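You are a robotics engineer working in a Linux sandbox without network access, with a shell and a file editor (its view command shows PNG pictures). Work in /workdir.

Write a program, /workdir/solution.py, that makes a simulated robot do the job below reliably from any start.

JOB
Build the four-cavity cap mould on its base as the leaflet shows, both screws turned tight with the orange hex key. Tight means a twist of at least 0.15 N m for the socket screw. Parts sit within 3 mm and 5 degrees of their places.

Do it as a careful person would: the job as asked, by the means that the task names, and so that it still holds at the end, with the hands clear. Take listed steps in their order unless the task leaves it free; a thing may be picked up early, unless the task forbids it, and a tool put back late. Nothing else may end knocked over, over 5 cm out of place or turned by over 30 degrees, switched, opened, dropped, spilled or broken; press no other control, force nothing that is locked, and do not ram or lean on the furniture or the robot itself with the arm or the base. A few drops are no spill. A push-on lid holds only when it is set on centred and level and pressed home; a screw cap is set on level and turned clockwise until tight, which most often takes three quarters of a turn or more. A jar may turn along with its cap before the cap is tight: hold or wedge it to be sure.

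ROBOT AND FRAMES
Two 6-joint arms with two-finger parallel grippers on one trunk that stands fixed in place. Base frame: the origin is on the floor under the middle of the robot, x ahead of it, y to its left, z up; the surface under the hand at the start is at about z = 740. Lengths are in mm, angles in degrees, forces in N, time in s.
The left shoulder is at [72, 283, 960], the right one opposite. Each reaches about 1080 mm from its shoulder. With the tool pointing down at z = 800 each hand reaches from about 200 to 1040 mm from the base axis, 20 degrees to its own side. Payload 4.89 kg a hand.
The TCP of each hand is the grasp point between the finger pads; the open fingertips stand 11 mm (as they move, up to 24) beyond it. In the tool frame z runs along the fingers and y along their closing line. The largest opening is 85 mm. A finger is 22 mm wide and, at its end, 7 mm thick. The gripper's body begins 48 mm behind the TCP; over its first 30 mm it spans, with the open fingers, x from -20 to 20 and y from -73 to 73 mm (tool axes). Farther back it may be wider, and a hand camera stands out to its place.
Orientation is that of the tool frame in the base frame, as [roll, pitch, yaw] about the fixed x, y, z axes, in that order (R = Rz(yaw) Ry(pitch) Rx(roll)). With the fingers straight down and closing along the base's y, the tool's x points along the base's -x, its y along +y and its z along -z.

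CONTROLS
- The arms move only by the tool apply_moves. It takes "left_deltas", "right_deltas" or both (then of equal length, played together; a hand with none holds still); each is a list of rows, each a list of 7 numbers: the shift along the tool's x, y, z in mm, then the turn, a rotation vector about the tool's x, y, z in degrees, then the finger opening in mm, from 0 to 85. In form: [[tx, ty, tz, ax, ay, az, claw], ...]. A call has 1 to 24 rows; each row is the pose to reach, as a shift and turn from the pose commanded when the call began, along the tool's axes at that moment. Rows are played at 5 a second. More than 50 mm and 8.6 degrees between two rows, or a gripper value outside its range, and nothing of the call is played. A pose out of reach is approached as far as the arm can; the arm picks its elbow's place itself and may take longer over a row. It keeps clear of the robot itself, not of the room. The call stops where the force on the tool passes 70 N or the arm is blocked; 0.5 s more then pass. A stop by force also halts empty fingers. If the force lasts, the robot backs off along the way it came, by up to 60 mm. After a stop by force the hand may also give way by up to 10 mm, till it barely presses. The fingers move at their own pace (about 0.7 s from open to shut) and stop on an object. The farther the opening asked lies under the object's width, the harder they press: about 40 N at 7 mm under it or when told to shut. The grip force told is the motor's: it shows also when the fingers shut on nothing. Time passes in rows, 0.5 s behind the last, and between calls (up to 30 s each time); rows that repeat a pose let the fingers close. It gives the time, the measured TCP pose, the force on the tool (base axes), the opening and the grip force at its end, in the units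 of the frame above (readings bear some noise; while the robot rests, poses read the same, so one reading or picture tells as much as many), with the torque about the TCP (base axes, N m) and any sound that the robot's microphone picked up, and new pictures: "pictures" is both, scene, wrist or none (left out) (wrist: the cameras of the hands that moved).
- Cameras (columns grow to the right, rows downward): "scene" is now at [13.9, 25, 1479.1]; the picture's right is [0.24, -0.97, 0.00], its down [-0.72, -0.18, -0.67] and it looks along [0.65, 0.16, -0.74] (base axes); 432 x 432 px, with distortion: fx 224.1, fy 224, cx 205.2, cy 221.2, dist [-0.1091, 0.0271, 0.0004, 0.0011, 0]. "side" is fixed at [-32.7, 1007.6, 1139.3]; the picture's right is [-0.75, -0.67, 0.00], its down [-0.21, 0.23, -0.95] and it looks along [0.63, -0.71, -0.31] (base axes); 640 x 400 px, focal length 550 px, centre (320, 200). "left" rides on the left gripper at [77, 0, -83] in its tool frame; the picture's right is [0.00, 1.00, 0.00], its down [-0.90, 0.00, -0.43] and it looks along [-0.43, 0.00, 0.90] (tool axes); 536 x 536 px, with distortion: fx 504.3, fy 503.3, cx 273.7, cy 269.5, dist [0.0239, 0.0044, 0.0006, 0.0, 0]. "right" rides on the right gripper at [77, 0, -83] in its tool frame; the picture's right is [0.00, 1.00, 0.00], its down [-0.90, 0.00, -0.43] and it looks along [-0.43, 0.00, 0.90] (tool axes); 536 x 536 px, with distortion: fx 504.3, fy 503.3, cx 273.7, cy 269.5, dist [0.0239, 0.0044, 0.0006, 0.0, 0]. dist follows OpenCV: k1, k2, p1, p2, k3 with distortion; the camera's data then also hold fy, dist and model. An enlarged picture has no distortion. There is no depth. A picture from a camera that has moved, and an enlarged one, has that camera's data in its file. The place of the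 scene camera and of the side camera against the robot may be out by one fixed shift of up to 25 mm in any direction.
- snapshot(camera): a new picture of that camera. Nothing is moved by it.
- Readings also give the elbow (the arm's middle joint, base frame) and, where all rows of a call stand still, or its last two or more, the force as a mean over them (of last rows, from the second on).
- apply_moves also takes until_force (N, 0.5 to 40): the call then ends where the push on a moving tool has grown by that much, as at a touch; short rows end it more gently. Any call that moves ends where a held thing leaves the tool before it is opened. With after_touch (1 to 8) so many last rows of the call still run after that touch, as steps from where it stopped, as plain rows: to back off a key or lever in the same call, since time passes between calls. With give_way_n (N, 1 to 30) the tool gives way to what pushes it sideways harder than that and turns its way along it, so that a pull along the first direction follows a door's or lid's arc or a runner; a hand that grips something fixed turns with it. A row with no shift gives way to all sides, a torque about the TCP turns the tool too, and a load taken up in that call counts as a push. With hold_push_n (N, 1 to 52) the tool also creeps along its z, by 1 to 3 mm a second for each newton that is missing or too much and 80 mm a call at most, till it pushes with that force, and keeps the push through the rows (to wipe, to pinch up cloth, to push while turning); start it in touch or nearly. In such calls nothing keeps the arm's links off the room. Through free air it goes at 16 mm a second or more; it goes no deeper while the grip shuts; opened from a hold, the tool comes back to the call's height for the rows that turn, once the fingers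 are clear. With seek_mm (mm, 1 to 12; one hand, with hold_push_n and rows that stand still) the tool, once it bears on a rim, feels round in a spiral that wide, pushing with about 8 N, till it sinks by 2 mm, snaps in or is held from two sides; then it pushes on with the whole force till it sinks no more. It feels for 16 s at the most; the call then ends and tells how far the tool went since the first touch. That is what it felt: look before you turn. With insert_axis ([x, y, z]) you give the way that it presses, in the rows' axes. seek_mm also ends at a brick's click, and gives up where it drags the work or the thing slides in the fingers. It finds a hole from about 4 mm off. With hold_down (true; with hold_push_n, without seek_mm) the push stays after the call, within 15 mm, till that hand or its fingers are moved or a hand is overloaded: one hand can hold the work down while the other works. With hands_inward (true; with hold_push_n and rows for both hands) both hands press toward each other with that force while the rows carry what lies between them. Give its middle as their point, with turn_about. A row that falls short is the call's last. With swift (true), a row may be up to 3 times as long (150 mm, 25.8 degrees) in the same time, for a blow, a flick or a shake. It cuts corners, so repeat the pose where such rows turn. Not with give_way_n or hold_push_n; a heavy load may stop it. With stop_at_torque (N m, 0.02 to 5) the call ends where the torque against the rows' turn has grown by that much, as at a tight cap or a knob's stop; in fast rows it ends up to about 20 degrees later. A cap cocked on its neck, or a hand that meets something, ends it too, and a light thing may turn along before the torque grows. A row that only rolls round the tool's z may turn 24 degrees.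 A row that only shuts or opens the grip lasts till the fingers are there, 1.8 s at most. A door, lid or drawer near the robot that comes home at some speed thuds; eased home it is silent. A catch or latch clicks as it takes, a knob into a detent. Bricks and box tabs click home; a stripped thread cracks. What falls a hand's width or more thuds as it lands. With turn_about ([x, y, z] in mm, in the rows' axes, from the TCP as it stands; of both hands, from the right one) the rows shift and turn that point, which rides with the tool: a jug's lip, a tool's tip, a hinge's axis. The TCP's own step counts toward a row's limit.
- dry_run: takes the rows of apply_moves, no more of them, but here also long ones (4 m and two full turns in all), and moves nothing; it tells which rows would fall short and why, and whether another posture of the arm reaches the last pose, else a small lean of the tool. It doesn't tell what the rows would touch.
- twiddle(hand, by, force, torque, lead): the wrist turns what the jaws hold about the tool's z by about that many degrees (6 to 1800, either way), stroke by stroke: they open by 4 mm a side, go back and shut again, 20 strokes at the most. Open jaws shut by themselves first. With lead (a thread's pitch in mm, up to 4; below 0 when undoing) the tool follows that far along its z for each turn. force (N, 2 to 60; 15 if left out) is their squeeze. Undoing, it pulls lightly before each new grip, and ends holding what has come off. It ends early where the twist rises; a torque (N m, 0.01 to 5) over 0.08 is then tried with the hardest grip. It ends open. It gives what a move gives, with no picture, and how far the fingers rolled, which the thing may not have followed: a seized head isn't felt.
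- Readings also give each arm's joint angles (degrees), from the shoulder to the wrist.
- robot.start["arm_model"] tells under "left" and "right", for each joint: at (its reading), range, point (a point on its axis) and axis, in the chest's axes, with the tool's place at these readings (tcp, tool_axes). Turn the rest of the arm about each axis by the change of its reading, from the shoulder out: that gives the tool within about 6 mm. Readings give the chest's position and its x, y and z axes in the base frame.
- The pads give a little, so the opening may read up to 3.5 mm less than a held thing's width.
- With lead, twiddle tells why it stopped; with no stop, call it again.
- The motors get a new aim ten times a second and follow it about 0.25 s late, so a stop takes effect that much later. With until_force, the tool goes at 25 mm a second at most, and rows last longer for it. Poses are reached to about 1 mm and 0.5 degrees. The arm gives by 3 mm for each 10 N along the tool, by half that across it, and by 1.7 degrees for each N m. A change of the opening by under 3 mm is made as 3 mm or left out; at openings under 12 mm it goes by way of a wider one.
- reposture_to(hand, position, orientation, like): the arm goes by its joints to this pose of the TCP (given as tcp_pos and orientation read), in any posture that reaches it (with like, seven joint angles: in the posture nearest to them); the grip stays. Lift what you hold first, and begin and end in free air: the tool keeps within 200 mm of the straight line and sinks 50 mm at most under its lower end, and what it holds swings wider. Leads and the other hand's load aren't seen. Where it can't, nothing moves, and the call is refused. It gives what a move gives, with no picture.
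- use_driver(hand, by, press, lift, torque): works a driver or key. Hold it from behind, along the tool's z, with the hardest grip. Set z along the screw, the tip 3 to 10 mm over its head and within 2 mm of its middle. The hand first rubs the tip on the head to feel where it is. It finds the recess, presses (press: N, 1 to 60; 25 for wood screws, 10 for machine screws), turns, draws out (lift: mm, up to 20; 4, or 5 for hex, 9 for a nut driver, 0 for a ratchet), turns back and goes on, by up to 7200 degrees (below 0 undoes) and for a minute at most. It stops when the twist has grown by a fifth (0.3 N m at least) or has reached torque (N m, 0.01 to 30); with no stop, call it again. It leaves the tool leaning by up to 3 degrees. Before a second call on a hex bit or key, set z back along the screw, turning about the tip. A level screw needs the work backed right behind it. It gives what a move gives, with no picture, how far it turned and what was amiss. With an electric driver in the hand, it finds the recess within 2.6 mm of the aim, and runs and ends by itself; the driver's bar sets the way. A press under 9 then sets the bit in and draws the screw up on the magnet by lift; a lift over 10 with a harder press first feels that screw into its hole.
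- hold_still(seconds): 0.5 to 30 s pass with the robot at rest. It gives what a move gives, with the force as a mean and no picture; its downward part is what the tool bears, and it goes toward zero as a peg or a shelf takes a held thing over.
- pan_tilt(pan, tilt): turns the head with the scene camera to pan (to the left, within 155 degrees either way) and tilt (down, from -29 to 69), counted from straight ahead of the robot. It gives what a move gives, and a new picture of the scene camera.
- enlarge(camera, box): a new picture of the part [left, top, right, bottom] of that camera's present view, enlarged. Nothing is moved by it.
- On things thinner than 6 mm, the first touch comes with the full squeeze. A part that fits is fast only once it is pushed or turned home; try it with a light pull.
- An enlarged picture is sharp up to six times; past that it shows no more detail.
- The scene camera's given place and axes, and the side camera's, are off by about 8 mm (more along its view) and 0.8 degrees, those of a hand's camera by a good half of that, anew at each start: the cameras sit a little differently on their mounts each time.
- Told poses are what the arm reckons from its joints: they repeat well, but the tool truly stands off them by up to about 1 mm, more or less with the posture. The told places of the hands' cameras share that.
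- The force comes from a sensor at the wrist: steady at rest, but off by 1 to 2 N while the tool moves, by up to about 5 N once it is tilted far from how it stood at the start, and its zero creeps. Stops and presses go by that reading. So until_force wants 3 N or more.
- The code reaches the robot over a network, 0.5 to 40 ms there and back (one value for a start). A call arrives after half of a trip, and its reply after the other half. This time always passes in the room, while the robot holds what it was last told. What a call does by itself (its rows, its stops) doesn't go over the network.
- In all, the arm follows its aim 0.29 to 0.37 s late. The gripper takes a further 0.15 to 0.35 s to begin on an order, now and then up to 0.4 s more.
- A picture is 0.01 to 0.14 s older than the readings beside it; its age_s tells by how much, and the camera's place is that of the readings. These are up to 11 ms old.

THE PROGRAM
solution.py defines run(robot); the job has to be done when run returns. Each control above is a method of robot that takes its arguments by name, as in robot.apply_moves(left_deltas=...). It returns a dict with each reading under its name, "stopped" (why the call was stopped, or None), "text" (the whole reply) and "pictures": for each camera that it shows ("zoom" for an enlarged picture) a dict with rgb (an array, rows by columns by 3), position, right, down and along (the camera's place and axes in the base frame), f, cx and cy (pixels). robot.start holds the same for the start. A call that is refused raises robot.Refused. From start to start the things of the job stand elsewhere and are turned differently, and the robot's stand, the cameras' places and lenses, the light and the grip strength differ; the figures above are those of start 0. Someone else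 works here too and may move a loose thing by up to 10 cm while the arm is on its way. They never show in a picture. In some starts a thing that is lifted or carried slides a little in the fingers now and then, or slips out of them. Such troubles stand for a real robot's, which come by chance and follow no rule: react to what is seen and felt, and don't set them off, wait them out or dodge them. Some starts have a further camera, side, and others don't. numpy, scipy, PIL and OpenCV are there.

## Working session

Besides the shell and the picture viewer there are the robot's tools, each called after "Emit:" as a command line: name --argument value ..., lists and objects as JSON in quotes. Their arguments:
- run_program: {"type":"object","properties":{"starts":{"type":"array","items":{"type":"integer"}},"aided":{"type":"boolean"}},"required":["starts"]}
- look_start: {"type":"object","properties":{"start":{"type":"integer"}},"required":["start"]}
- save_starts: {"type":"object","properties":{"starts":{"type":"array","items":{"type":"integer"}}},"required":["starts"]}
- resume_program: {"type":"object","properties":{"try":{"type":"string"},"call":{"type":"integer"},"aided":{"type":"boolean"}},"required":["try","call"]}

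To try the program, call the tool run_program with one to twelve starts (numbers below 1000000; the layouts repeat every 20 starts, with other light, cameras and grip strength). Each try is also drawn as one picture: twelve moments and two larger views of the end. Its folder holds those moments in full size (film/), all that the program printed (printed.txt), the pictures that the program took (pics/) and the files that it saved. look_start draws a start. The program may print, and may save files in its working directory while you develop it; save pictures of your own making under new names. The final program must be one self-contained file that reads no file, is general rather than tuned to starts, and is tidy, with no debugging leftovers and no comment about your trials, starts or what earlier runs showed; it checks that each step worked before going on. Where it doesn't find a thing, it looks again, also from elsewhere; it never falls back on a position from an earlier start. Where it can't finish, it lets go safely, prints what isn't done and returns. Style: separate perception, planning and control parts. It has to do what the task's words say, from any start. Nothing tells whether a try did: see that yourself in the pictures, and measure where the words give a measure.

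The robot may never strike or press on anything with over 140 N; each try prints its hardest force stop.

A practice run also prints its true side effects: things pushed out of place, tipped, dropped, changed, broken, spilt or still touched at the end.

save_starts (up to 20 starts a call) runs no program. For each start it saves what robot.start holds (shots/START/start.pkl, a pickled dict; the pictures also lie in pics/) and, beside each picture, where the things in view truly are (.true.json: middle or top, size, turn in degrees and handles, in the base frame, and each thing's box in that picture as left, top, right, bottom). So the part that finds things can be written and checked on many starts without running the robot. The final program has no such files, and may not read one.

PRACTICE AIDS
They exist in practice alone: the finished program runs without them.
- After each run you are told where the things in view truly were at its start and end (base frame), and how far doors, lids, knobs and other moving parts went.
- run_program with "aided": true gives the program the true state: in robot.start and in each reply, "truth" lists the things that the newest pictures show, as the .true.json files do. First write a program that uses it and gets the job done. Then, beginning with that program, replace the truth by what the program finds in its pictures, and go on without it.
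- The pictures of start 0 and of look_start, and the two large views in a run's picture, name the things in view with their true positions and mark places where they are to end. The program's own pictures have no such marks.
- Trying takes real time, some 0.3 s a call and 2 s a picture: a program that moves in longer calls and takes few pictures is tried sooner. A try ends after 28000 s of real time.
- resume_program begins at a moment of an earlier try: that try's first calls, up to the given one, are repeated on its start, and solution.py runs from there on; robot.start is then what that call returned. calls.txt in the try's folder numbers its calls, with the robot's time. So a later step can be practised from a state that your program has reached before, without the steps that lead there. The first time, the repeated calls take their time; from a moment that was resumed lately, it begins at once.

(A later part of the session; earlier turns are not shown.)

```bash
cd /workdir && ls && wc -l src/* && cat cfg.json && cat src/10_geometry.py src/20_kit.py src/25_hand.py
```

```text
__pycache__
build.py
cfg.json
dbg.py
dev.py
ed.py
holds.py
lg.sh
lib0.py
mont.py
pics
runs
shots
sol.py
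solution.py
src
start0
sumry.sh
tmp
vis0.py
  105 src/10_geometry.py
  264 src/20_kit.py
   22 src/25_hand.py
  487 src/30_perception.py
  371 src/40_planning.py
  105 src/50_control.py
  490 src/60_skills.py
   47 src/70_job.py
 1891 total
{"step":0,"script":"s1.py"}
"""Builds the four-cavity cap mould on its base, in the order of the leaflet.

Parts of this file: geometry, the kit, perception, planning, control, skills, the job.
Lengths are in mm and angles in degrees; a pose is a 4 x 4 matrix in the base frame.
"""
from contextlib import suppress
from dataclasses import dataclass
from functools import cached_property, lru_cache, partial
from itertools import permutations, product

import cv2
import numpy as np
from scipy.optimize import least_squares
from scipy.spatial.transform import Rotation

# ======================================================================================
# Geometry
# ======================================================================================

UP = np.array([0.0, 0.0, 1.0])


def shift(x=0.0, y=0.0, z=0.0):
    pose = np.eye(4)
    pose[:3, 3] = x, y, z
    return pose


def turn(x=0.0, y=0.0, z=0.0):
    """The pose turned by a rotation vector."""
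    pose = np.eye(4)
    pose[:3, :3] = cv2.Rodrigues(np.radians([x, y, z]))[0]
    return pose


def motion(step):
    """The pose for six numbers: a shift and a rotation vector."""
    return shift(*step[:3]) @ turn(*step[3:])


def turn_of(pose):
    return Rotation.from_matrix(pose[:3, :3]).as_rotvec(degrees=True)


def step_of(pose):
    return np.r_[pose[:3, 3], turn_of(pose)]


def inverse(pose):
    return np.linalg.inv(pose)


def apply(pose, points):
    return np.asarray(points, float) @ pose[:3, :3].T + pose[:3, 3]


def length(vectors):
    return np.linalg.norm(vectors, axis=-1)


def unit(vectors):
    return vectors / np.maximum(length(vectors), 1e-9)[..., None]


def wrap(angle):
    return (angle + 180.0) % 360.0 - 180.0


def bearing(vector):
    return np.degrees(np.arctan2(vector[1], vector[0]))


def angle_between(a, b):
    return np.degrees(np.arctan2(length(np.cross(a, b)), a @ b))


def swing(a, b):
    """The shortest rotation vector that takes direction a to direction b."""
    return unit(np.cross(a, b)) * angle_between(a, b)


def level(position, yaw=0.0):
    return shift(*position) @ turn(z=yaw)


def raised(pose, height):
    return shift(z=height) @ pose


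def tool_down(position, heading, tilt=0.0):
    """Fingers down, camera looking toward heading; a tilt of 25 makes it look straight down."""
    return level(position, heading) @ turn(y=180.0 + tilt)


def lean_and_heading(tool):
    """Splits a tool's orientation into its lean (a rotation vector) and its heading."""
    lean = swing(-UP, tool[:3, 2])
    return lean, bearing(-(turn(*-lean) @ tool)[:3, 0])


def apart(a, b):
    """The level distance between two poses."""
    return length(a[:2, 3] - b[:2, 3])


# ======================================================================================
# The kit: what its parts look like and where each belongs
# ======================================================================================

WOOD, STEEL, BRASS, BLUE, RED, BLACK = range(6)


def circle(radius, height, x=0.0):
    """An edge, like all edges an array of points, each with its direction: n x 2 x 3."""
    angles = np.linspace(0, 2 * np.pi, int(14 + 2 * radius), endpoint=False)
    spokes = np.c_[np.cos(angles), np.sin(angles), 0 * angles]
    return np.stack([[x, 0, height] + radius * spokes, np.cross(UP, spokes)], axis=1)


def line(start, end):
    start, end = np.array(start, float), np.array(end, float)
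    count = int(max(8, 2 + length(end - start) / 4))
    points = start + np.outer((np.arange(count) + 0.5) / count, end - start)
    return np.stack([points, np.tile(unit(end - start), (count, 1))], axis=1)


def flanks(start, end, radius, eye):
    """The two outlines of a rod, as the eye sees them."""
    axis = line(start, end)
    point, direction = axis[0]
    toward = eye - point - (eye - point) @ direction * direction
    near = min(1.0, radius / max(length(toward), 1e-9))
    aside = np.sqrt(1 - near**2) * np.cross(direction, unit(toward))
    return [axis + [radius * (near * unit(toward) + side * aside), np.zeros(3)] for side in (-1, 1)]


class Turned:
    """A round solid, given by the corners (radius, height) of its profile from the foot up."""

    def __init__(self, *profile):
        self.profile = np.array(profile, float)
        radius = self.profile[:, 0].max()
        self.bounds = np.array([[-radius, -radius, profile[0][1]], [radius, radius, profile[-1][1]]])

    def distance(self, points):
        radii, heights = self.profile.T
        flat = np.stack([length(points[..., :2]), points[..., 2]], axis=-1)
        corners = np.vstack([[0, heights[0]], self.profile, [0, heights[-1]]])
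        sides, offsets = np.diff(corners, axis=0), flat[..., None, :] - corners[:-1]
        along = np.clip((offsets * sides).sum(-1) / (sides**2).sum(-1), 0, 1)
        gap = length(offsets - along[..., None] * sides).min(-1)
        inside = flat[..., 0] < np.interp(flat[..., 1], heights, radii, left=-1, right=-1)
        return np.where(inside, -gap, gap)

    def edges(self, eye):
        edges = [circle(radius, height) for radius, height in self.profile]
        for (radius, low), (next_radius, high) in zip(self.profile, self.profile[1:]):
            if radius == next_radius:
                edges += flanks([0, 0, low], [0, 0, high], radius, eye)
        return edges


class HexRod:
    """A six-sided upright rod, one corner toward x."""

    def __init__(self, width, low, high):
        self.width, self.rise = width, (high - low) * UP
        self.corners = np.array([apply(turn(z=angle), [width / np.sqrt(3), 0, low]) for angle in range(0, 360, 60)])
        self.bounds = np.array([self.corners.min(0), self.corners.max(0) + self.rise])

    def distance(self, points):
        aside = (points @ unit(np.cross(UP, self.corners)).T).max(-1) - self.width / 2
        return np.max([aside, self.bounds[0, 2] - points[..., 2], points[..., 2] - self.bounds[1, 2]], axis=0)

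    def edges(self, eye):
        order = (self.corners @ np.cross(UP, eye)).argsort()
        return ([line(corner, corner + self.rise) for corner in self.corners[order[[0, -1]]]]
                + [line(*pair) for pair in zip(self.corners, np.roll(self.corners, 1, axis=0))])


class Block:
    """A box about the origin of its frame, its edges sharp or rounded."""

    def __init__(self, size, frame=None, rounding=0.0):
        self.frame = shift(z=size[2] / 2) if frame is None else frame
        self.half, self.rounding = np.array(size) / 2 - rounding, rounding
        corners = apply(self.frame, np.array(list(product((-0.5, 0.5), repeat=3))) * size)
        self.bounds = np.array([corners.min(0), corners.max(0)])

    def distance(self, points):
        beyond = np.abs(apply(inverse(self.frame), points)) - self.half
        return length(np.maximum(beyond, 0)) + np.minimum(beyond.max(-1), 0) - self.rounding

    def edges(self, eye):
        edges = []
        for axis, a, b in product(range(3), (-1, 1), (-1, 1)):
            ends = apply(self.frame, np.roll([[-1, a, b], [1, a, b]], axis, axis=1) * self.half)
            edges += flanks(*ends, self.rounding, eye) if self.rounding else [line(*ends)]
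        return edges


@dataclass(eq=False)
class Shape:
    """A kind of thing. Its origin is the middle of its foot and its length lies along x."""

    name: str
    colour: int
    solids: tuple
    holes: tuple = ()  # (x, radius) of each opening in the top face
    grip_width: float = 0.0
    grip_level: float = 0.0  # of the fingertips, above the foot

    def __post_init__(self):
        corners = np.vstack([solid.bounds for solid in self.solids])
        self.bounds = np.array([corners.min(0), corners.max(0)])
        self.radius, self.height = self.bounds[1, 1], self.bounds[1, 2]
        self.round = all(isinstance(solid, Turned) for solid in self.solids)
        self.waist = (self.grip_level + self.height) / 2 * UP  # the middle of what the fingers hold

    def distance(self, points):
        return np.min([solid.distance(points) for solid in self.solids], axis=0)

    def edges(self, eye):
        rims = [circle(radius, self.height, x) for x, radius in self.holes]
        return np.vstack(rims + [edge for solid in self.solids for edge in solid.edges(eye)])

    def beyond_outline(self, flat):
        """How far points (x, y) lie outside the shape, seen from above."""
        if self.round:
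            return length(flat) - self.radius
        return (np.abs(flat) - self.bounds[1, :2]).max(-1)

    def on_top_face(self, flat):
        inside = self.beyond_outline(flat) < -1.0
        for x, radius in self.holes:
            inside &= length(flat - [x, 0]) > radius
        return inside

    @cached_property
    def toppled(self):
        """The poses of a tall round part on its side and on its head, its middle over the origin."""
        if not self.round or self.height < self.radius:
            return []
        outline, poses = self.edges(1000 * UP)[:, 0], []
        for tilts in (np.arange(75, 105, 0.25), [180]):
            trials = [turn(y=tilt) @ shift(z=-self.height / 2) for tilt in tilts]
            rest = max(trials, key=lambda trial: apply(trial, outline)[:, 2].min())
            poses.append(raised(rest, -apply(rest, outline)[:, 2].min()))
        return poses


@dataclass(eq=False)
class Thing:
    shape: Shape
    pose: np.ndarray

    @property
    def top(self):
        return apply(self.pose, [0, 0, self.shape.height])

    @property
    def middle(self):
        return apply(self.pose, self.shape.bounds.mean(0))

    @property
    def tilt(self):
        return angle_between(self.pose[:3, 2], UP)

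    @property
    def upright(self):
        return self.tilt < 30

    def lifted(self, height):
        return self.pose @ shift(z=height) if self.upright else raised(self.pose, height)

    def distance(self, points, horizon):
        """The distance of points from the thing, worked out no farther than the horizon."""
        local = apply(inverse(self.pose), points)
        low, high = self.shape.bounds
        near = ((local > low - horizon) & (local < high + horizon)).all(-1)
        gaps = np.full(near.shape, float(horizon))
        if near.any():
            gaps[near] = np.minimum(horizon, self.shape.distance(local[near]))
        return gaps


def moved(things, move):
    return [Thing(thing.shape, move @ thing.pose) for thing in things]


def move_things(things, move):
    for thing in things:
        thing.pose = move @ thing.pose


def ends_of(thing):
    return [thing.pose @ shift(x=x) for x in thing.shape.bounds[:, 0]]


def members(groups):
    return [thing for group in groups for thing in group]


def pairs(*holes):
    return tuple((side * x, radius) for x, radius in holes for side in (-1, 1))


def plate(name, colour, height, holes, grip_level=1.5):
    return Shape(name, colour, (Block((268, 56, height)),), holes, 56.0, grip_level)


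def turned(name, colour, profile, bore, grip_width, grip_level):
    return Shape(name, colour, (Turned(*profile),), ((0, bore),) if bore else (), grip_width, grip_level)


BASE = Shape("mould base", STEEL, (Block((300, 110, 25)),),
             pairs((21, 15.3), (63, 15.3), (92, 4.15), (117, 6.35)))
RETAINER = plate("core retainer plate", BLACK, 12, pairs((21, 12.85), (63, 12.85), (92, 4.15), (117, 6.35)))
STRIPPER = plate("stripper plate", BLUE, 12, pairs((21, 16.75), (63, 16.75), (92, 7.5), (117, 6.15)))
CAVITY = plate("cavity plate", STEEL, 26, pairs((117, 9.75)) + ((0, 5.3),), grip_level=4.0)
CORE = turned("core", STEEL, [(15, 0.2), (15, 6), (12.2, 6), (12.2, 37), (11.75, 46.4), (10.2, 48)], 0, 24.6, 24)
SCREW = turned("socket screw", BLACK, [(3.8, 0.8), (3.8, 16), (6.35, 16), (6.35, 24)], 3.5, 13.0, 13.5)
PILLAR = turned("guide pillar", STEEL, [(6, 0), (6, 75.8), (4.8, 77)], 0, 12.0, 56)
RING = turned("stripper ring", BRASS, [(16.4, 0.5), (16.4, 11), (15.45, 12)], 12.75, 32.6, 1.5)
BUSH = turned("guide bush", BRASS, [(9.3, 0.3), (9.3, 22), (12.4, 22), (12.4, 31.2), (11.6, 32)], 6.35, 24.5, 19)
SPRUE = turned("sprue bush", STEEL, [(5, 0), (5, 12), (12, 12), (12, 24.8), (10.8, 26)], 2.0, 24.0, 14.5)
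LOCATOR = turned("locating ring", RED, [(24.8, 0.6), (24.8, 11), (23.85, 12)], 12.3, 49.6, 1.5)
KEY = Shape("hex key", BRASS, (HexRod(5.9, 0.7, 100), Block((72, 18, 20), shift(z=110), rounding=5)),
            grip_width=18.0, grip_level=92.5)
KEY_TIP = Shape("tip of the key", BLACK, (HexRod(5.9, 0.7, 10),))
HOLDER = Shape("holder", STEEL, (Block((230, 50, 34)),), ((-95, 6.8), (-55, 6.8), (-18, 4.7), (18, 4.7), (97, 4.16)))
LEAFLET = Shape("leaflet", STEEL, (Block((419, 300, 2), turn(x=57.7) @ shift(y=150, z=-1)),))
PRINTED_RINGS = np.array([[-160, 27, 43], [-36, 37, 59], [128, 24, 38]])  # red, in the leaflet's lowest row
PARKED_ARM = Shape("upper arm of the resting side", STEEL, (Turned((75, -55), (75, 500)),))

KEY_SLOT = level((97, 0, 5), 90)  # in the holder's frame
PLAY_IN_HOLDER = {PILLAR: [1, 1, 0, 4, 4, 0], KEY: [1, 1, 0, 4, 4, 8], SPRUE: [2, 2, 0, 0, 0, 0]}


def whole_kit():
    """All that stands on the table, in groups that stay together. The first of a group carries the rest."""
    holder = [Thing(HOLDER, np.eye(4)), Thing(PILLAR, shift(-95, 0, 5)), Thing(PILLAR, shift(-55, 0, 5)),
              Thing(SPRUE, shift(56, 0, 22)), Thing(KEY, KEY_SLOT)]
    singles = [LEAFLET, BASE, RETAINER, STRIPPER, CAVITY, LOCATOR] + 4 * [CORE, RING] + 2 * [BUSH, SCREW]
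    return [holder] + [[Thing(shape, np.eye(4))] for shape in singles]


@dataclass(frozen=True)
class Seat:
    """The place of one part in the mould."""

    shape: Shape
    x: float  # along the base, from its middle
    level: float  # of the part's foot, above the table
    lead: float  # how far above that level the part first meets the mould
    proud: float = 0.0  # how far above it the fingers run out of room and have to let go


CAVITY_XS, SCREW_XS, PILLAR_XS = (-63, -21, 21, 63), (-92, 92), (-117, 117)
BEFORE_TIGHTENING = ([Seat(CORE, x, 19, 6) for x in CAVITY_XS] + [Seat(RETAINER, 0, 25, 42)]
                     + [Seat(SCREW, x, 25, 12) for x in SCREW_XS])
AFTER_TIGHTENING = ([Seat(PILLAR, x, 5, 32) for x in PILLAR_XS] + [Seat(STRIPPER, 0, 37, 45)]
                    + [Seat(RING, x, 45, 22, 3) for x in CAVITY_XS] + [Seat(CAVITY, 0, 49, 33)]
                    + [Seat(BUSH, x, 53, 29, 3.5) for x in PILLAR_XS]
                    + [Seat(SPRUE, 0, 63, 12), Seat(LOCATOR, 0, 75, 14)])
SCREW_HEAD, SOCKET_DEPTH, SCREW_TRAVEL = 8.0, 5.3, 5.0
TIGHT_TORQUE = 0.15  # N m


# ======================================================================================
# The hand
# ======================================================================================

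WIDE_OPEN = 85.0
CAMERA = shift(77, 0, -83) @ turn(y=-25.5) @ turn(z=90)  # as designed, in the tool frame


def fingertips(opening):
    """How far the fingertips stand beyond the TCP."""
    return np.interp(opening, [25, 40, 56, 70, 85], [24.5, 22.6, 20, 17, 11])


def finger_sections(opening, side):
    """Cross-sections of one finger from its tip back, each as its corners in the tool frame."""
    tip, inner = fingertips(opening), opening / 2
    sections = [(tip, 11, inner + 7.5), (tip - 15, 11, inner + 12), (tip - 30, 11, inner + 18),
                (tip - 48, 18, inner + 33), (-50, 20, 72), (-78, 20, 72)]
    return np.array([[[x, side * y, z] for x in (-half, 0, half) for y in (inner, outer)]
                     for z, half, outer in sections])
```

```bash
cd /workdir && cat src/30_perception.py
```

```text
# ======================================================================================
# Perception
# ======================================================================================

# log(red / green) and log(blue / green) of each colour, less those of the table's wood.
TINTS = np.array([[0, 0], [-0.25, 0.41], [0.25, -0.55], [-1.05, 1.1], [1.5, 0.3]], np.float32)
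FAINT_EDGE = 0.07  # the contrast at which an edge counts half


def sample(image, pixels, interpolation=cv2.INTER_LINEAR):
    grid = np.clip(pixels, -1, 4096).astype(np.float32).reshape(len(pixels), -1, 2)
    values = cv2.remap(image, grid, None, interpolation, borderMode=cv2.BORDER_REPLICATE)
    return values.reshape(pixels.shape[:-1] + image.shape[2:])


def tones(rgb, blur, floor):
    """Brightness, redness and blueness of each pixel, on a log scale."""
    red, green, blue = cv2.split(np.log(cv2.GaussianBlur(rgb.astype(np.float32), (0, 0), blur) + floor))
    return cv2.merge([green, red - green, blue - green])


def told_pose(picture):
    pose = shift(*picture["position"])
    left, _, right = np.linalg.svd(np.c_[picture["right"], picture["down"], picture["along"]])
    pose[:3, :3] = left @ right
    return pose


class Camera:
    """A hand's camera: how it sits on its mount, and the tint in which it shows the table."""

    def __init__(self):
        self.mount, self.calibrated, self.wood = np.eye(4), False, None

    def learn_wood(self, views):
        tints = np.vstack([tones(view.rgb, 1.0, 6)[::4, ::4, 1:].reshape(-1, 2) for view in views])
        warmth = tints[:, 0] - tints[:, 1]
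        self.wood = np.median(tints[(warmth > 0.35) & (warmth < 1.0)], axis=0)


class View:
    """One picture of a hand's camera."""

    def __init__(self, picture, camera, opening):
        self.rgb, self.camera, self.opening = np.asarray(picture["rgb"], np.uint8), camera, opening
        self.told = told_pose(picture)
        self.tool = self.told @ inverse(CAMERA)
        self.focal = np.array([picture["f"], picture.get("fy", picture["f"])])
        self.centre = np.array([picture["cx"], picture["cy"]]) - 0.5
        self.distortion = picture.get("dist", np.zeros(5))
        self.size = np.array(self.rgb.shape[1::-1])

    @property
    def pose(self):
        return self.told @ self.camera.mount

    @property
    def eye(self):
        return self.pose[:3, 3]

    def project(self, points):
        local = apply(inverse(self.pose), points)
        x, y = np.moveaxis(local[..., :2] / np.maximum(local[..., 2:], 1.0), -1, 0)
        k1, k2, p1, p2, k3 = self.distortion
        square = np.minimum(x * x + y * y, 1.0)
        gain = 1 + square * (k1 + square * (k2 + square * k3)) + 2 * (p1 * y + p2 * x)
        return np.stack([x * gain + p2 * square, y * gain + p1 * square], -1) * self.focal + self.centre

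    def pixel_size(self, point):
        return max(apply(inverse(self.pose), point)[2], 50.0) / self.focal[0]

    def frames(self, points):
        pixels = self.project(points)
        return ((pixels > 3) & (pixels < self.size - 4)).all(-1)

    def on_level(self, pixel, height):
        """The point at this height that a pixel shows."""
        ray = self.pose[:3, :3] @ np.r_[(pixel - self.centre) / self.focal, 1]
        return self.eye + ray * (self.eye[2] - height) / max(-ray[2], 0.4)

    @property
    def beside_fingers(self):
        mask = np.ones(self.rgb.shape[:2], np.uint8)
        margin = 3 if self.camera.calibrated else 40
        for side in (-1, 1):
            sections = self.project(apply(self.tool, finger_sections(self.opening, side)))
            for first, second in zip(sections, sections[1:]):
                hull = cv2.convexHull(np.vstack([first, second]).astype(np.int32))
                cv2.fillConvexPoly(mask, hull, 0)
                cv2.polylines(mask, [hull], True, 0, margin)
        return mask

    def shows(self, points):
        """Which points lie in the picture and not behind the fingers."""
        return self.frames(points) & (sample(self.beside_fingers, self.project(points), cv2.INTER_NEAREST) > 0)

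    @cached_property
    def colours(self):
        tone = tones(self.rgb, 0.7, 6)
        labels = length(tone[:, :, None, 1:] - self.camera.wood - TINTS).argmin(-1).astype(np.uint8)
        brightness = tone[..., 0]
        usual = np.median(brightness[labels == WOOD] if np.mean(labels == WOOD) > 0.05 else brightness)
        labels[(labels <= STEEL) & (brightness < usual - 0.95)] = BLACK
        return labels

    def colours_at(self, points):
        return sample(self.colours, self.project(points), cv2.INTER_NEAREST)


@lru_cache(maxsize=6)
def slopes(view, blur):
    """The picture's gradients, scaled so that a step reads as its contrast."""
    tone = tones(view.rgb, blur, 15) * np.float32([0.7, 1.2, 1.0])
    return [cv2.Sobel(tone, -1, dx, 1 - dx, scale=np.hypot(blur, 1.0) * 2.5 / 8) for dx in (1, 0)]


def edge_contrast(view, pixels, normals, blur):
    """The squared contrast across and along an edge that is thought to run through these pixels."""
    by_x, by_y = (sample(image, pixels) for image in slopes(view, blur))
    nx, ny = normals[..., :1].astype(np.float32), normals[..., 1:].astype(np.float32)
    return ((by_x * nx + by_y * ny) ** 2).sum(-1), ((by_x * ny - by_y * nx) ** 2).sum(-1)


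def edge_likeness(across, along):
    return across / (across + 6 * along + FAINT_EDGE**2)


def edge_pixels(view, edges):
    pixels = view.project(edges[:, 0])
    directions = unit(view.project(edges[:, 0] + 0.1 * edges[:, 1]) - pixels)
    return pixels, directions[:, ::-1] * [1, -1]


def carried(edges, move):
    return np.stack([apply(move, edges[:, 0]), edges[:, 1] @ move[:3, :3].T], axis=1)


def unhidden(points, eye, things):
    """Which points have none of the things between them and the eye."""
    reaches = np.cumsum(np.minimum(0.6 * 1.25 ** np.arange(36), 5.0))
    rays = points[:, None] + unit(eye - points)[:, None] * reaches[:, None]
    free = np.ones(len(points), bool)
    for thing in things:
        free[free] = (thing.distance(rays[free], 0.0) > -0.12).all(1)
    return free


def visible_edges(view, things, others=(), held=False):
    edges = np.vstack([carried(thing.shape.edges(apply(inverse(thing.pose), view.eye)), thing.pose)
                       for thing in things])
    edges = edges[view.frames(edges[:, 0]) if held else view.shows(edges[:, 0])]
    return edges[unhidden(edges[:, 0], view.eye, [*things, *others])]


def match_edges(view, edges, band):
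    """For each model edge point: the nearest picture edge within a band, its normal, a weight."""
    pixels, normals = edge_pixels(view, edges)
    offsets = np.arange(-np.ceil(2 * band), np.ceil(2 * band) + 1) / 2
    across, along = edge_contrast(view, pixels[:, None] + offsets[:, None] * normals[:, None], normals[:, None], 0.8)
    before, here, after = across[:, :-2], across[:, 1:-1], across[:, 2:]
    merit = edge_likeness(here, along[:, 1:-1]) * ((here >= before) & (here > after))
    best = np.arange(len(edges)), (merit * here**0.1 * np.exp(-((offsets[1:-1] / band) ** 2))).argmax(1)
    peak = (before[best] - after[best]) / np.minimum(before[best] - 2 * here[best] + after[best], -1e-9)
    found = offsets[1:-1][best[1]] + np.clip(peak, -1, 1) / 4
    return pixels + found[:, None] * normals, normals, merit[best] ** 2


@dataclass
class Fit:
    """A rigid move that lays the model on the picture, and the share of its edges found there."""

    move: np.ndarray
    support: float = 0.0
    count: int = 0


class Locator:
    """Finds things that stay together in a view, within a leeway about the axes of a pivot."""

    def __init__(self, view, things, pivot, leeway, others=(), held=False):
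        self.view, self.things, self.others, self.held = view, things, others, held
        self.pivot, self.leeway = pivot, np.array(leeway, float)
        self.pixel = view.pixel_size(pivot[:3, 3])
        self.grain = max(0.8, 1.5 * self.pixel, self.leeway[:3].max() / 9)

    def best(self):
        fits = [(self.refined(step), step) for step in [np.zeros(6), *self.likely_steps()]]
        return max(fits, key=lambda pair: pair[0].support - 0.01 * pair[1].any())[0]

    def move(self, step):
        return self.pivot @ motion(step) @ inverse(self.pivot)

    def edges(self, step):
        moved = [Thing(thing.shape, self.move(step) @ thing.pose) for thing in self.things]
        return visible_edges(self.view, moved, self.others, self.held)

    def grids(self, points):
        """The shifts and the turns to try: each axis spaced by what it alone changes in the picture."""
        axes = np.flatnonzero(self.leeway > 0.5)
        flows = [(self.view.project(apply(self.move(np.eye(6)[axis]), points)) - self.view.project(points)).ravel()
                 for axis in axes]
        own_flows = np.abs(np.diag(np.linalg.qr(np.transpose(flows), mode="r"))) / np.sqrt(len(points))
        values = [[0.0]] * 6
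        for axis, flow in zip(axes, own_flows):
            spacing = min(8.0, self.grain / self.pixel / max(flow, 1e-6))
            count = np.round(self.leeway[axis] / spacing - 0.2)
            values[axis] = np.arange(-count, count + 1) * spacing
        return np.array(list(product(*values[:3]))), np.array(list(product(*values[3:])))

    def likely_steps(self, wanted=4):
        """Tries a grid of shifts and turns against the blurred picture."""
        edges = self.edges(np.zeros(6))
        if len(edges) < 12:
            return []
        shifts, rotations = self.grids(edges[:, 0])
        blur, ranked = round(max(0.8, 0.45 * self.grain / self.pixel), 1), []
        for rotation in rotations:
            step = np.r_[0, 0, 0, rotation]
            trial = self.edges(step) if length(rotation) > 6 else carried(edges, self.move(step))
            trial = trial[:: 1 + len(trial) // 200]
            if len(trial) >= 12:
                pixels = self.view.project(trial[:, 0] + (shifts @ self.pivot[:3, :3].T)[:, None])
                normals = edge_pixels(self.view, trial)[1]
                scores = edge_likeness(*edge_contrast(self.view, pixels, normals, blur)).mean(1)
                for _ in range(2):
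                    top = scores.argmax()
                    ranked.append((scores[top], np.r_[shifts[top], rotation]))
                    scores[length(shifts - shifts[top]) < 2.1 * self.grain] = 0
        return [step for score, step in sorted(ranked, key=lambda pair: -pair[0])[:wanted] if score and step.any()]

    def refined(self, step):
        """Draws the model onto the nearest edges, by robust least squares."""
        edges = self.edges(step)
        if len(edges) < 12:
            return Fit(np.eye(4))
        edges = carried(edges, inverse(self.move(step)))
        noise = np.hypot(0.3, 0.15 / self.pixel)
        stiffness = np.diag(np.maximum(self.leeway / 2, 1e-4) ** -2)
        for band in np.maximum(np.array([1.5, 1.2, 0.9, 0.7, 0.7]) * self.grain / self.pixel, 2.0):
            targets, normals, weights = match_edges(self.view, carried(edges, self.move(step)), band)

            def misses(trial):
                return ((self.view.project(apply(self.move(trial), edges[:, 0])) - targets) * normals).sum(1)

            miss = misses(step)
            slope = np.array([misses(step + 0.01 * axis) - miss for axis in np.eye(6)]).T / 0.01
            for _ in range(3):
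                trust = weights / (1 + (miss / max(1.2, band / 3)) ** 2) * 30 / len(edges) / noise**2
                change = np.linalg.solve(slope.T * trust @ slope + stiffness, -slope.T * trust @ miss - stiffness @ step)
                step, miss = step + change, miss + slope @ change
        pixels, normals = edge_pixels(self.view, carried(edges, self.move(step)))
        blur = round(max(0.8, 0.2 / self.pixel), 1)
        support = edge_likeness(*edge_contrast(self.view, pixels, normals, blur)).mean()
        return Fit(self.move(step), float(support), len(edges))


def face_share(view, thing, colour):
    """How much of the thing's top face shows a colour."""
    low, high = thing.shape.bounds
    flat = np.array(list(product(np.linspace(low[0], high[0], 25), np.linspace(low[1], high[1], 25))))
    flat = flat[thing.shape.on_top_face(flat)]
    points = apply(thing.pose, np.c_[flat, np.full(len(flat), high[2])])
    points = points[view.shows(points)]
    return np.mean(view.colours_at(points) == colour) if len(points) else 0.0


class Plan:
    """The views laid together on one level plane, as seen from straight above."""

    def __init__(self, views, height, cell):
        reached = [view.on_level(view.size * corner, height)[:2] for view in views for corner in product((0, 1), repeat=2)]
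        low, high = np.min(reached, axis=0), np.max(reached, axis=0)
        xs, ys = np.meshgrid(np.arange(low[0], high[0], cell), np.arange(low[1], high[1], cell))
        self.points = np.dstack([xs, ys, np.full(xs.shape, height)])
        self.layers = [np.where(view.shows(self.points), view.colours_at(self.points), 255) for view in views]
        self.covers = np.sum([layer != 255 for layer in self.layers], axis=0)

    def share(self, colour):
        votes = np.sum([layer == colour for layer in self.layers], axis=0)
        return (votes / np.maximum(self.covers, 1)).astype(np.float32)


def colour_patches(views, shape, table, wanted):
    """Poses at which a patch of the shape's colour has about the outline of its top."""
    cell = 1.5 if shape.round else 4.0
    plan = Plan(views, table + shape.height, cell)
    own, seen = plan.share(shape.colour), (plan.covers > 0).astype(np.float32)
    steps = np.arange(-(half := int((length(shape.bounds[1, :2]) + 20) / cell)), half + 1) * cell
    best, best_yaw = np.zeros_like(own), np.zeros_like(own)

    def mean(image, region):
        return cv2.filter2D(image, -1, np.float32(region / region.sum()), borderType=cv2.BORDER_CONSTANT)

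    for yaw in [0] if shape.round else range(0, 180, 3):
        flat = np.dstack(np.meshgrid(steps, steps)) @ turn(z=yaw)[:2, :2]
        face, beyond = shape.on_top_face(flat), shape.beyond_outline(flat)
        around = (beyond > 1.5 * cell) & (beyond < 4.5 * cell)
        score = mean(own, face) / np.maximum(mean(seen, face), 0.7)
        score *= mean(seen - own, around) / np.maximum(mean(seen, around), 0.7)
        best_yaw[score > best] = yaw
        best = np.maximum(best, score)
    poses = []
    while len(poses) < wanted and best.max() > 0.3:
        top = np.unravel_index(best.argmax(), best.shape)
        poses.append(level([*plan.points[top][:2], table], best_yaw[top]))
        best[length(plan.points - plan.points[top]) < max(14.0, 0.3 * shape.bounds[1, 0])] = 0
    return poses


def colour_share(view, thing, colour):
    """How much of a thing on the table shows a colour."""
    if thing.upright:
        return face_share(view, thing, colour)
    points = np.linspace(thing.pose[:3, 3], thing.top, 12)[1:-1]
    return np.mean(view.shows(points) & (view.colours_at(points) == colour))


def on_table(view, things, reach, others=(), any_way_round=False):
    """Fits things that stand on the table together. An uncalibrated camera needs more leeway."""
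    first, slack = things[0], 0.0 if view.camera.calibrated else 1.0
    lying = abs(first.tilt - 90) < 30
    yaw = (180 if any_way_round else 3 * reach) if lying else 0 if first.shape.round else reach / 4
    pivot = first.pose if first.upright else level(first.middle)
    return Locator(view, things, pivot, [reach, reach, 18 * slack, slack / 2, slack / 2, yaw], others).best()


def wood_share(view, thing, table):
    """How much of the table just around the thing shows as bare wood."""
    frame = level([*thing.pose[:2, 3], table], bearing(thing.pose[:2, 1]) - 90)
    corners = apply(inverse(frame) @ thing.pose, list(product(*thing.shape.bounds.T)))[:, :2]
    low, high = corners.min(0), corners.max(0)
    flat = np.array(list(product(*np.linspace(low - 14, high + 14, 12).T)))
    rim = flat[np.maximum(low - flat, flat - high).max(1) > 13]
    points = apply(frame, np.c_[rim, np.zeros(len(rim))])
    points = points[view.shows(points)]
    return np.mean(view.colours_at(points) == WOOD) if len(points) else 0.0


def sighting(views, things, table, others=()):
    """Checks a supposed group of things. Gives a merit, and its first thing where the views show it."""
    counts, merits, found = [], [], []
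    for view in views:
        fit = on_table(view, things, 12.0, others, any_way_round=True)
        if fit.count >= 25:
            first = moved(things, fit.move)[0]
            ray = first.top - view.eye
            foot = first.pose[:3, 3] + ray * (things[0].top - first.top)[2] / ray[2]
            colour = 1.0 if first.shape is LEAFLET else colour_share(view, first, first.shape.colour)
            counts.append(fit.count)
            merits.append(fit.support * min(1.0, colour / 0.5) * min(1.0, wood_share(view, first, table) / 0.35))
            found.append(Thing(first.shape, level(foot, bearing(first.pose[:2, 0]))) if first.upright else first)
    if not found:
        return 0.0, things[0]
    return np.average(merits, weights=counts), found[np.argmax(np.multiply(counts, merits))]


def leaflet_poses(views, table):
    """Poses at which red spots lie as the rings printed on the leaflet do."""
    plan = Plan(views, table + PRINTED_RINGS[:, 2].mean(), 2.0)
    count, labels = cv2.connectedComponents(cv2.dilate(np.uint8(plan.share(RED) > 0), np.ones((3, 3))))
    spots = np.array([plan.points[labels == label].mean(0) for label in range(1, count)])
    rings, poses = PRINTED_RINGS * [1, 1, 0], []
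    for first, last in permutations(spots, 2):
        pose = level([*first[:2], table], bearing(last - first) - bearing(rings[2] - rings[0])) @ shift(*-rings[0])
        if all(length((spots - ring)[:, :2]).min() < 22 for ring in apply(pose, rings)):
            poses.append(pose)
    return poses


def large_candidates(views, group, table):
    shape, own = group[0].shape, moved(group, inverse(group[0].pose))
    if shape is LEAFLET:
        poses = leaflet_poses(views, table)
    else:
        markers = {shape, *[thing.shape for thing in group if thing.shape.holes and not thing.shape.round][-1:]}
        poses = [pose @ turn(z=yaw) for marker in markers for pose in colour_patches(views, marker, table, 4)
                 for yaw in ((0, 180) if len(group) > 1 else (0,))]
    return [sighting(views, moved(own, pose), table) for pose in poses]


def silhouettes(view, things):
    mask = np.zeros(view.rgb.shape[:2], np.uint8)
    for thing in things:
        for solid in thing.shape.solids:
            pixels = view.project(apply(thing.pose, np.vstack(solid.edges(1000 * UP))[:, 0]))
            cv2.fillConvexPoly(mask, cv2.convexHull(np.clip(pixels, -9999, 9999).astype(np.int32)), 1)
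    return cv2.dilate(mask, np.ones((5, 5))) > 0


class Blots:
    """The blots of one colour in a view that no known thing accounts for."""

    def __init__(self, view, colour, known):
        mask = np.uint8((view.colours == colour) & ~silhouettes(view, known)) & view.beside_fingers
        _, self.labels, stats, self.middles = cv2.connectedComponentsWithStats(
            cv2.morphologyEx(mask, cv2.MORPH_CLOSE, np.ones((5, 5))))
        self.view, self.areas = view, stats[:, cv2.CC_STAT_AREA]

    def poses(self, thing, table):
        """Where the thing would lie if it made one of the blots of about its size."""
        for index in 1 + np.argsort(-self.areas[1:])[:6]:
            spot = self.view.on_level(self.middles[index], table + thing.middle[2])
            if 0.4 < self.areas[index] * self.view.pixel_size(spot) ** 2 / thing.shape.radius / thing.shape.height < 6:
                yield level([*spot[:2], table]) @ thing.pose

    def explained_by(self, thing):
        """How much of the blot behind it a supposed thing covers."""
        covered = np.bincount(self.labels[silhouettes(self.view, [thing])], minlength=len(self.areas))
        covered[0] = 0
        return covered.max() / self.areas[covered.argmax()]


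def small_candidates(view, shape, table, others):
    def sightings(poses):
        return [sighting([view], [Thing(shape, pose)], table, others) for pose in poses
                if not any(overlap(Thing(shape, pose), other) for other in others)]

    standing = sightings(colour_patches([view], shape, table, 10))
    if not view.camera.calibrated:
        return [(merit - 0.15, thing) for merit, thing in standing]
    blots = Blots(view, shape.colour, others)
    toppled = sightings(pose for stance in shape.toppled for pose in blots.poses(Thing(shape, stance), table))
    return [(merit * blots.explained_by(thing), thing) for merit, thing in standing + toppled]


def overlap(a, b):
    """Whether two supposed things claim the same spot of the table."""
    def within(first, second):
        low, high = second.shape.bounds
        spot = apply(inverse(second.pose), [*first.middle[:2], second.middle[2]])
        return ((spot > low) & (spot < high)).all()

    return within(a, b) or within(b, a) or length((a.middle - b.middle)[:2]) < 17


def discover(views, lost, table, known):
    """Looks on the table for the lost groups. Gives those that it finds, moved to where they are."""
    found = []
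    for small in (False, True):
        candidates = []
        for shape, group in {group[0].shape: group for group in lost if group[0].shape.round == small}.items():
            if small:
                candidates += members(small_candidates(view, shape, table, known + members(found)) for view in views)
            else:
                candidates += large_candidates(views, group, table)
        for merit, first in sorted(candidates, key=lambda entry: -entry[0]):
            wanted = [group for group in lost if group[0].shape is first.shape and group not in found]
            taken = any(overlap(first, other) for other in known + members(found))
            if wanted and merit > 0.4 and not taken:
                move_things(wanted[0], first.pose @ inverse(wanted[0][0].pose))
                found.append(wanted[0])
    return found


def calibrate(camera, views, things):
    """Finds how the camera sits on its mount, so that all views agree on where the things are.

    Gives the move that brings each thing to its place; all share one rise, that of the table.
    """
    def moves(values):
        return [thing.pose @ level([x, y, values[6]], yaw) @ inverse(thing.pose)
                for thing, (x, y, yaw) in zip(things, values[7:].reshape(-1, 3))]

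    def misses(values):
        camera.mount, placed = motion(values[:6]), moves(values)
        return np.concatenate([values / spread] + [
            weights * ((view.project(apply(placed[index], points)) - targets) * normals).sum(1)
            for view, index, points, targets, normals, weights in matches])

    spread = np.r_[[30.0] * 3, [3.0] * 3, 3.0, np.ravel([[60, 60, 0.01 if t.shape.round else 10] for t in things])]
    values = np.zeros(len(spread))
    for reach in (14.0, 2.0):
        matches = []
        placed = [Thing(thing.shape, move @ thing.pose) for thing, move in zip(things, moves(values))]
        for view, (index, thing) in product(views, enumerate(placed)):
            others = [other for other in placed if other is not thing]
            fit = on_table(view, [thing], reach, others)
            if fit.count >= 40 and fit.support > 0.4:
                edges = visible_edges(view, moved([thing], fit.move), others)
                targets, normals, weights = match_edges(view, edges, 2.5)
                points = apply(things[index].pose @ inverse(fit.move @ thing.pose), edges[:, 0])
                matches.append((view, index, points, targets, normals, np.sqrt(weights * 50 / len(edges))))
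        values = least_squares(misses, values, loss="soft_l1", f_scale=0.3, x_scale="jac", max_nfev=15).x
        camera.mount, camera.calibrated = motion(values[:6]), True
    return moves(values)
```

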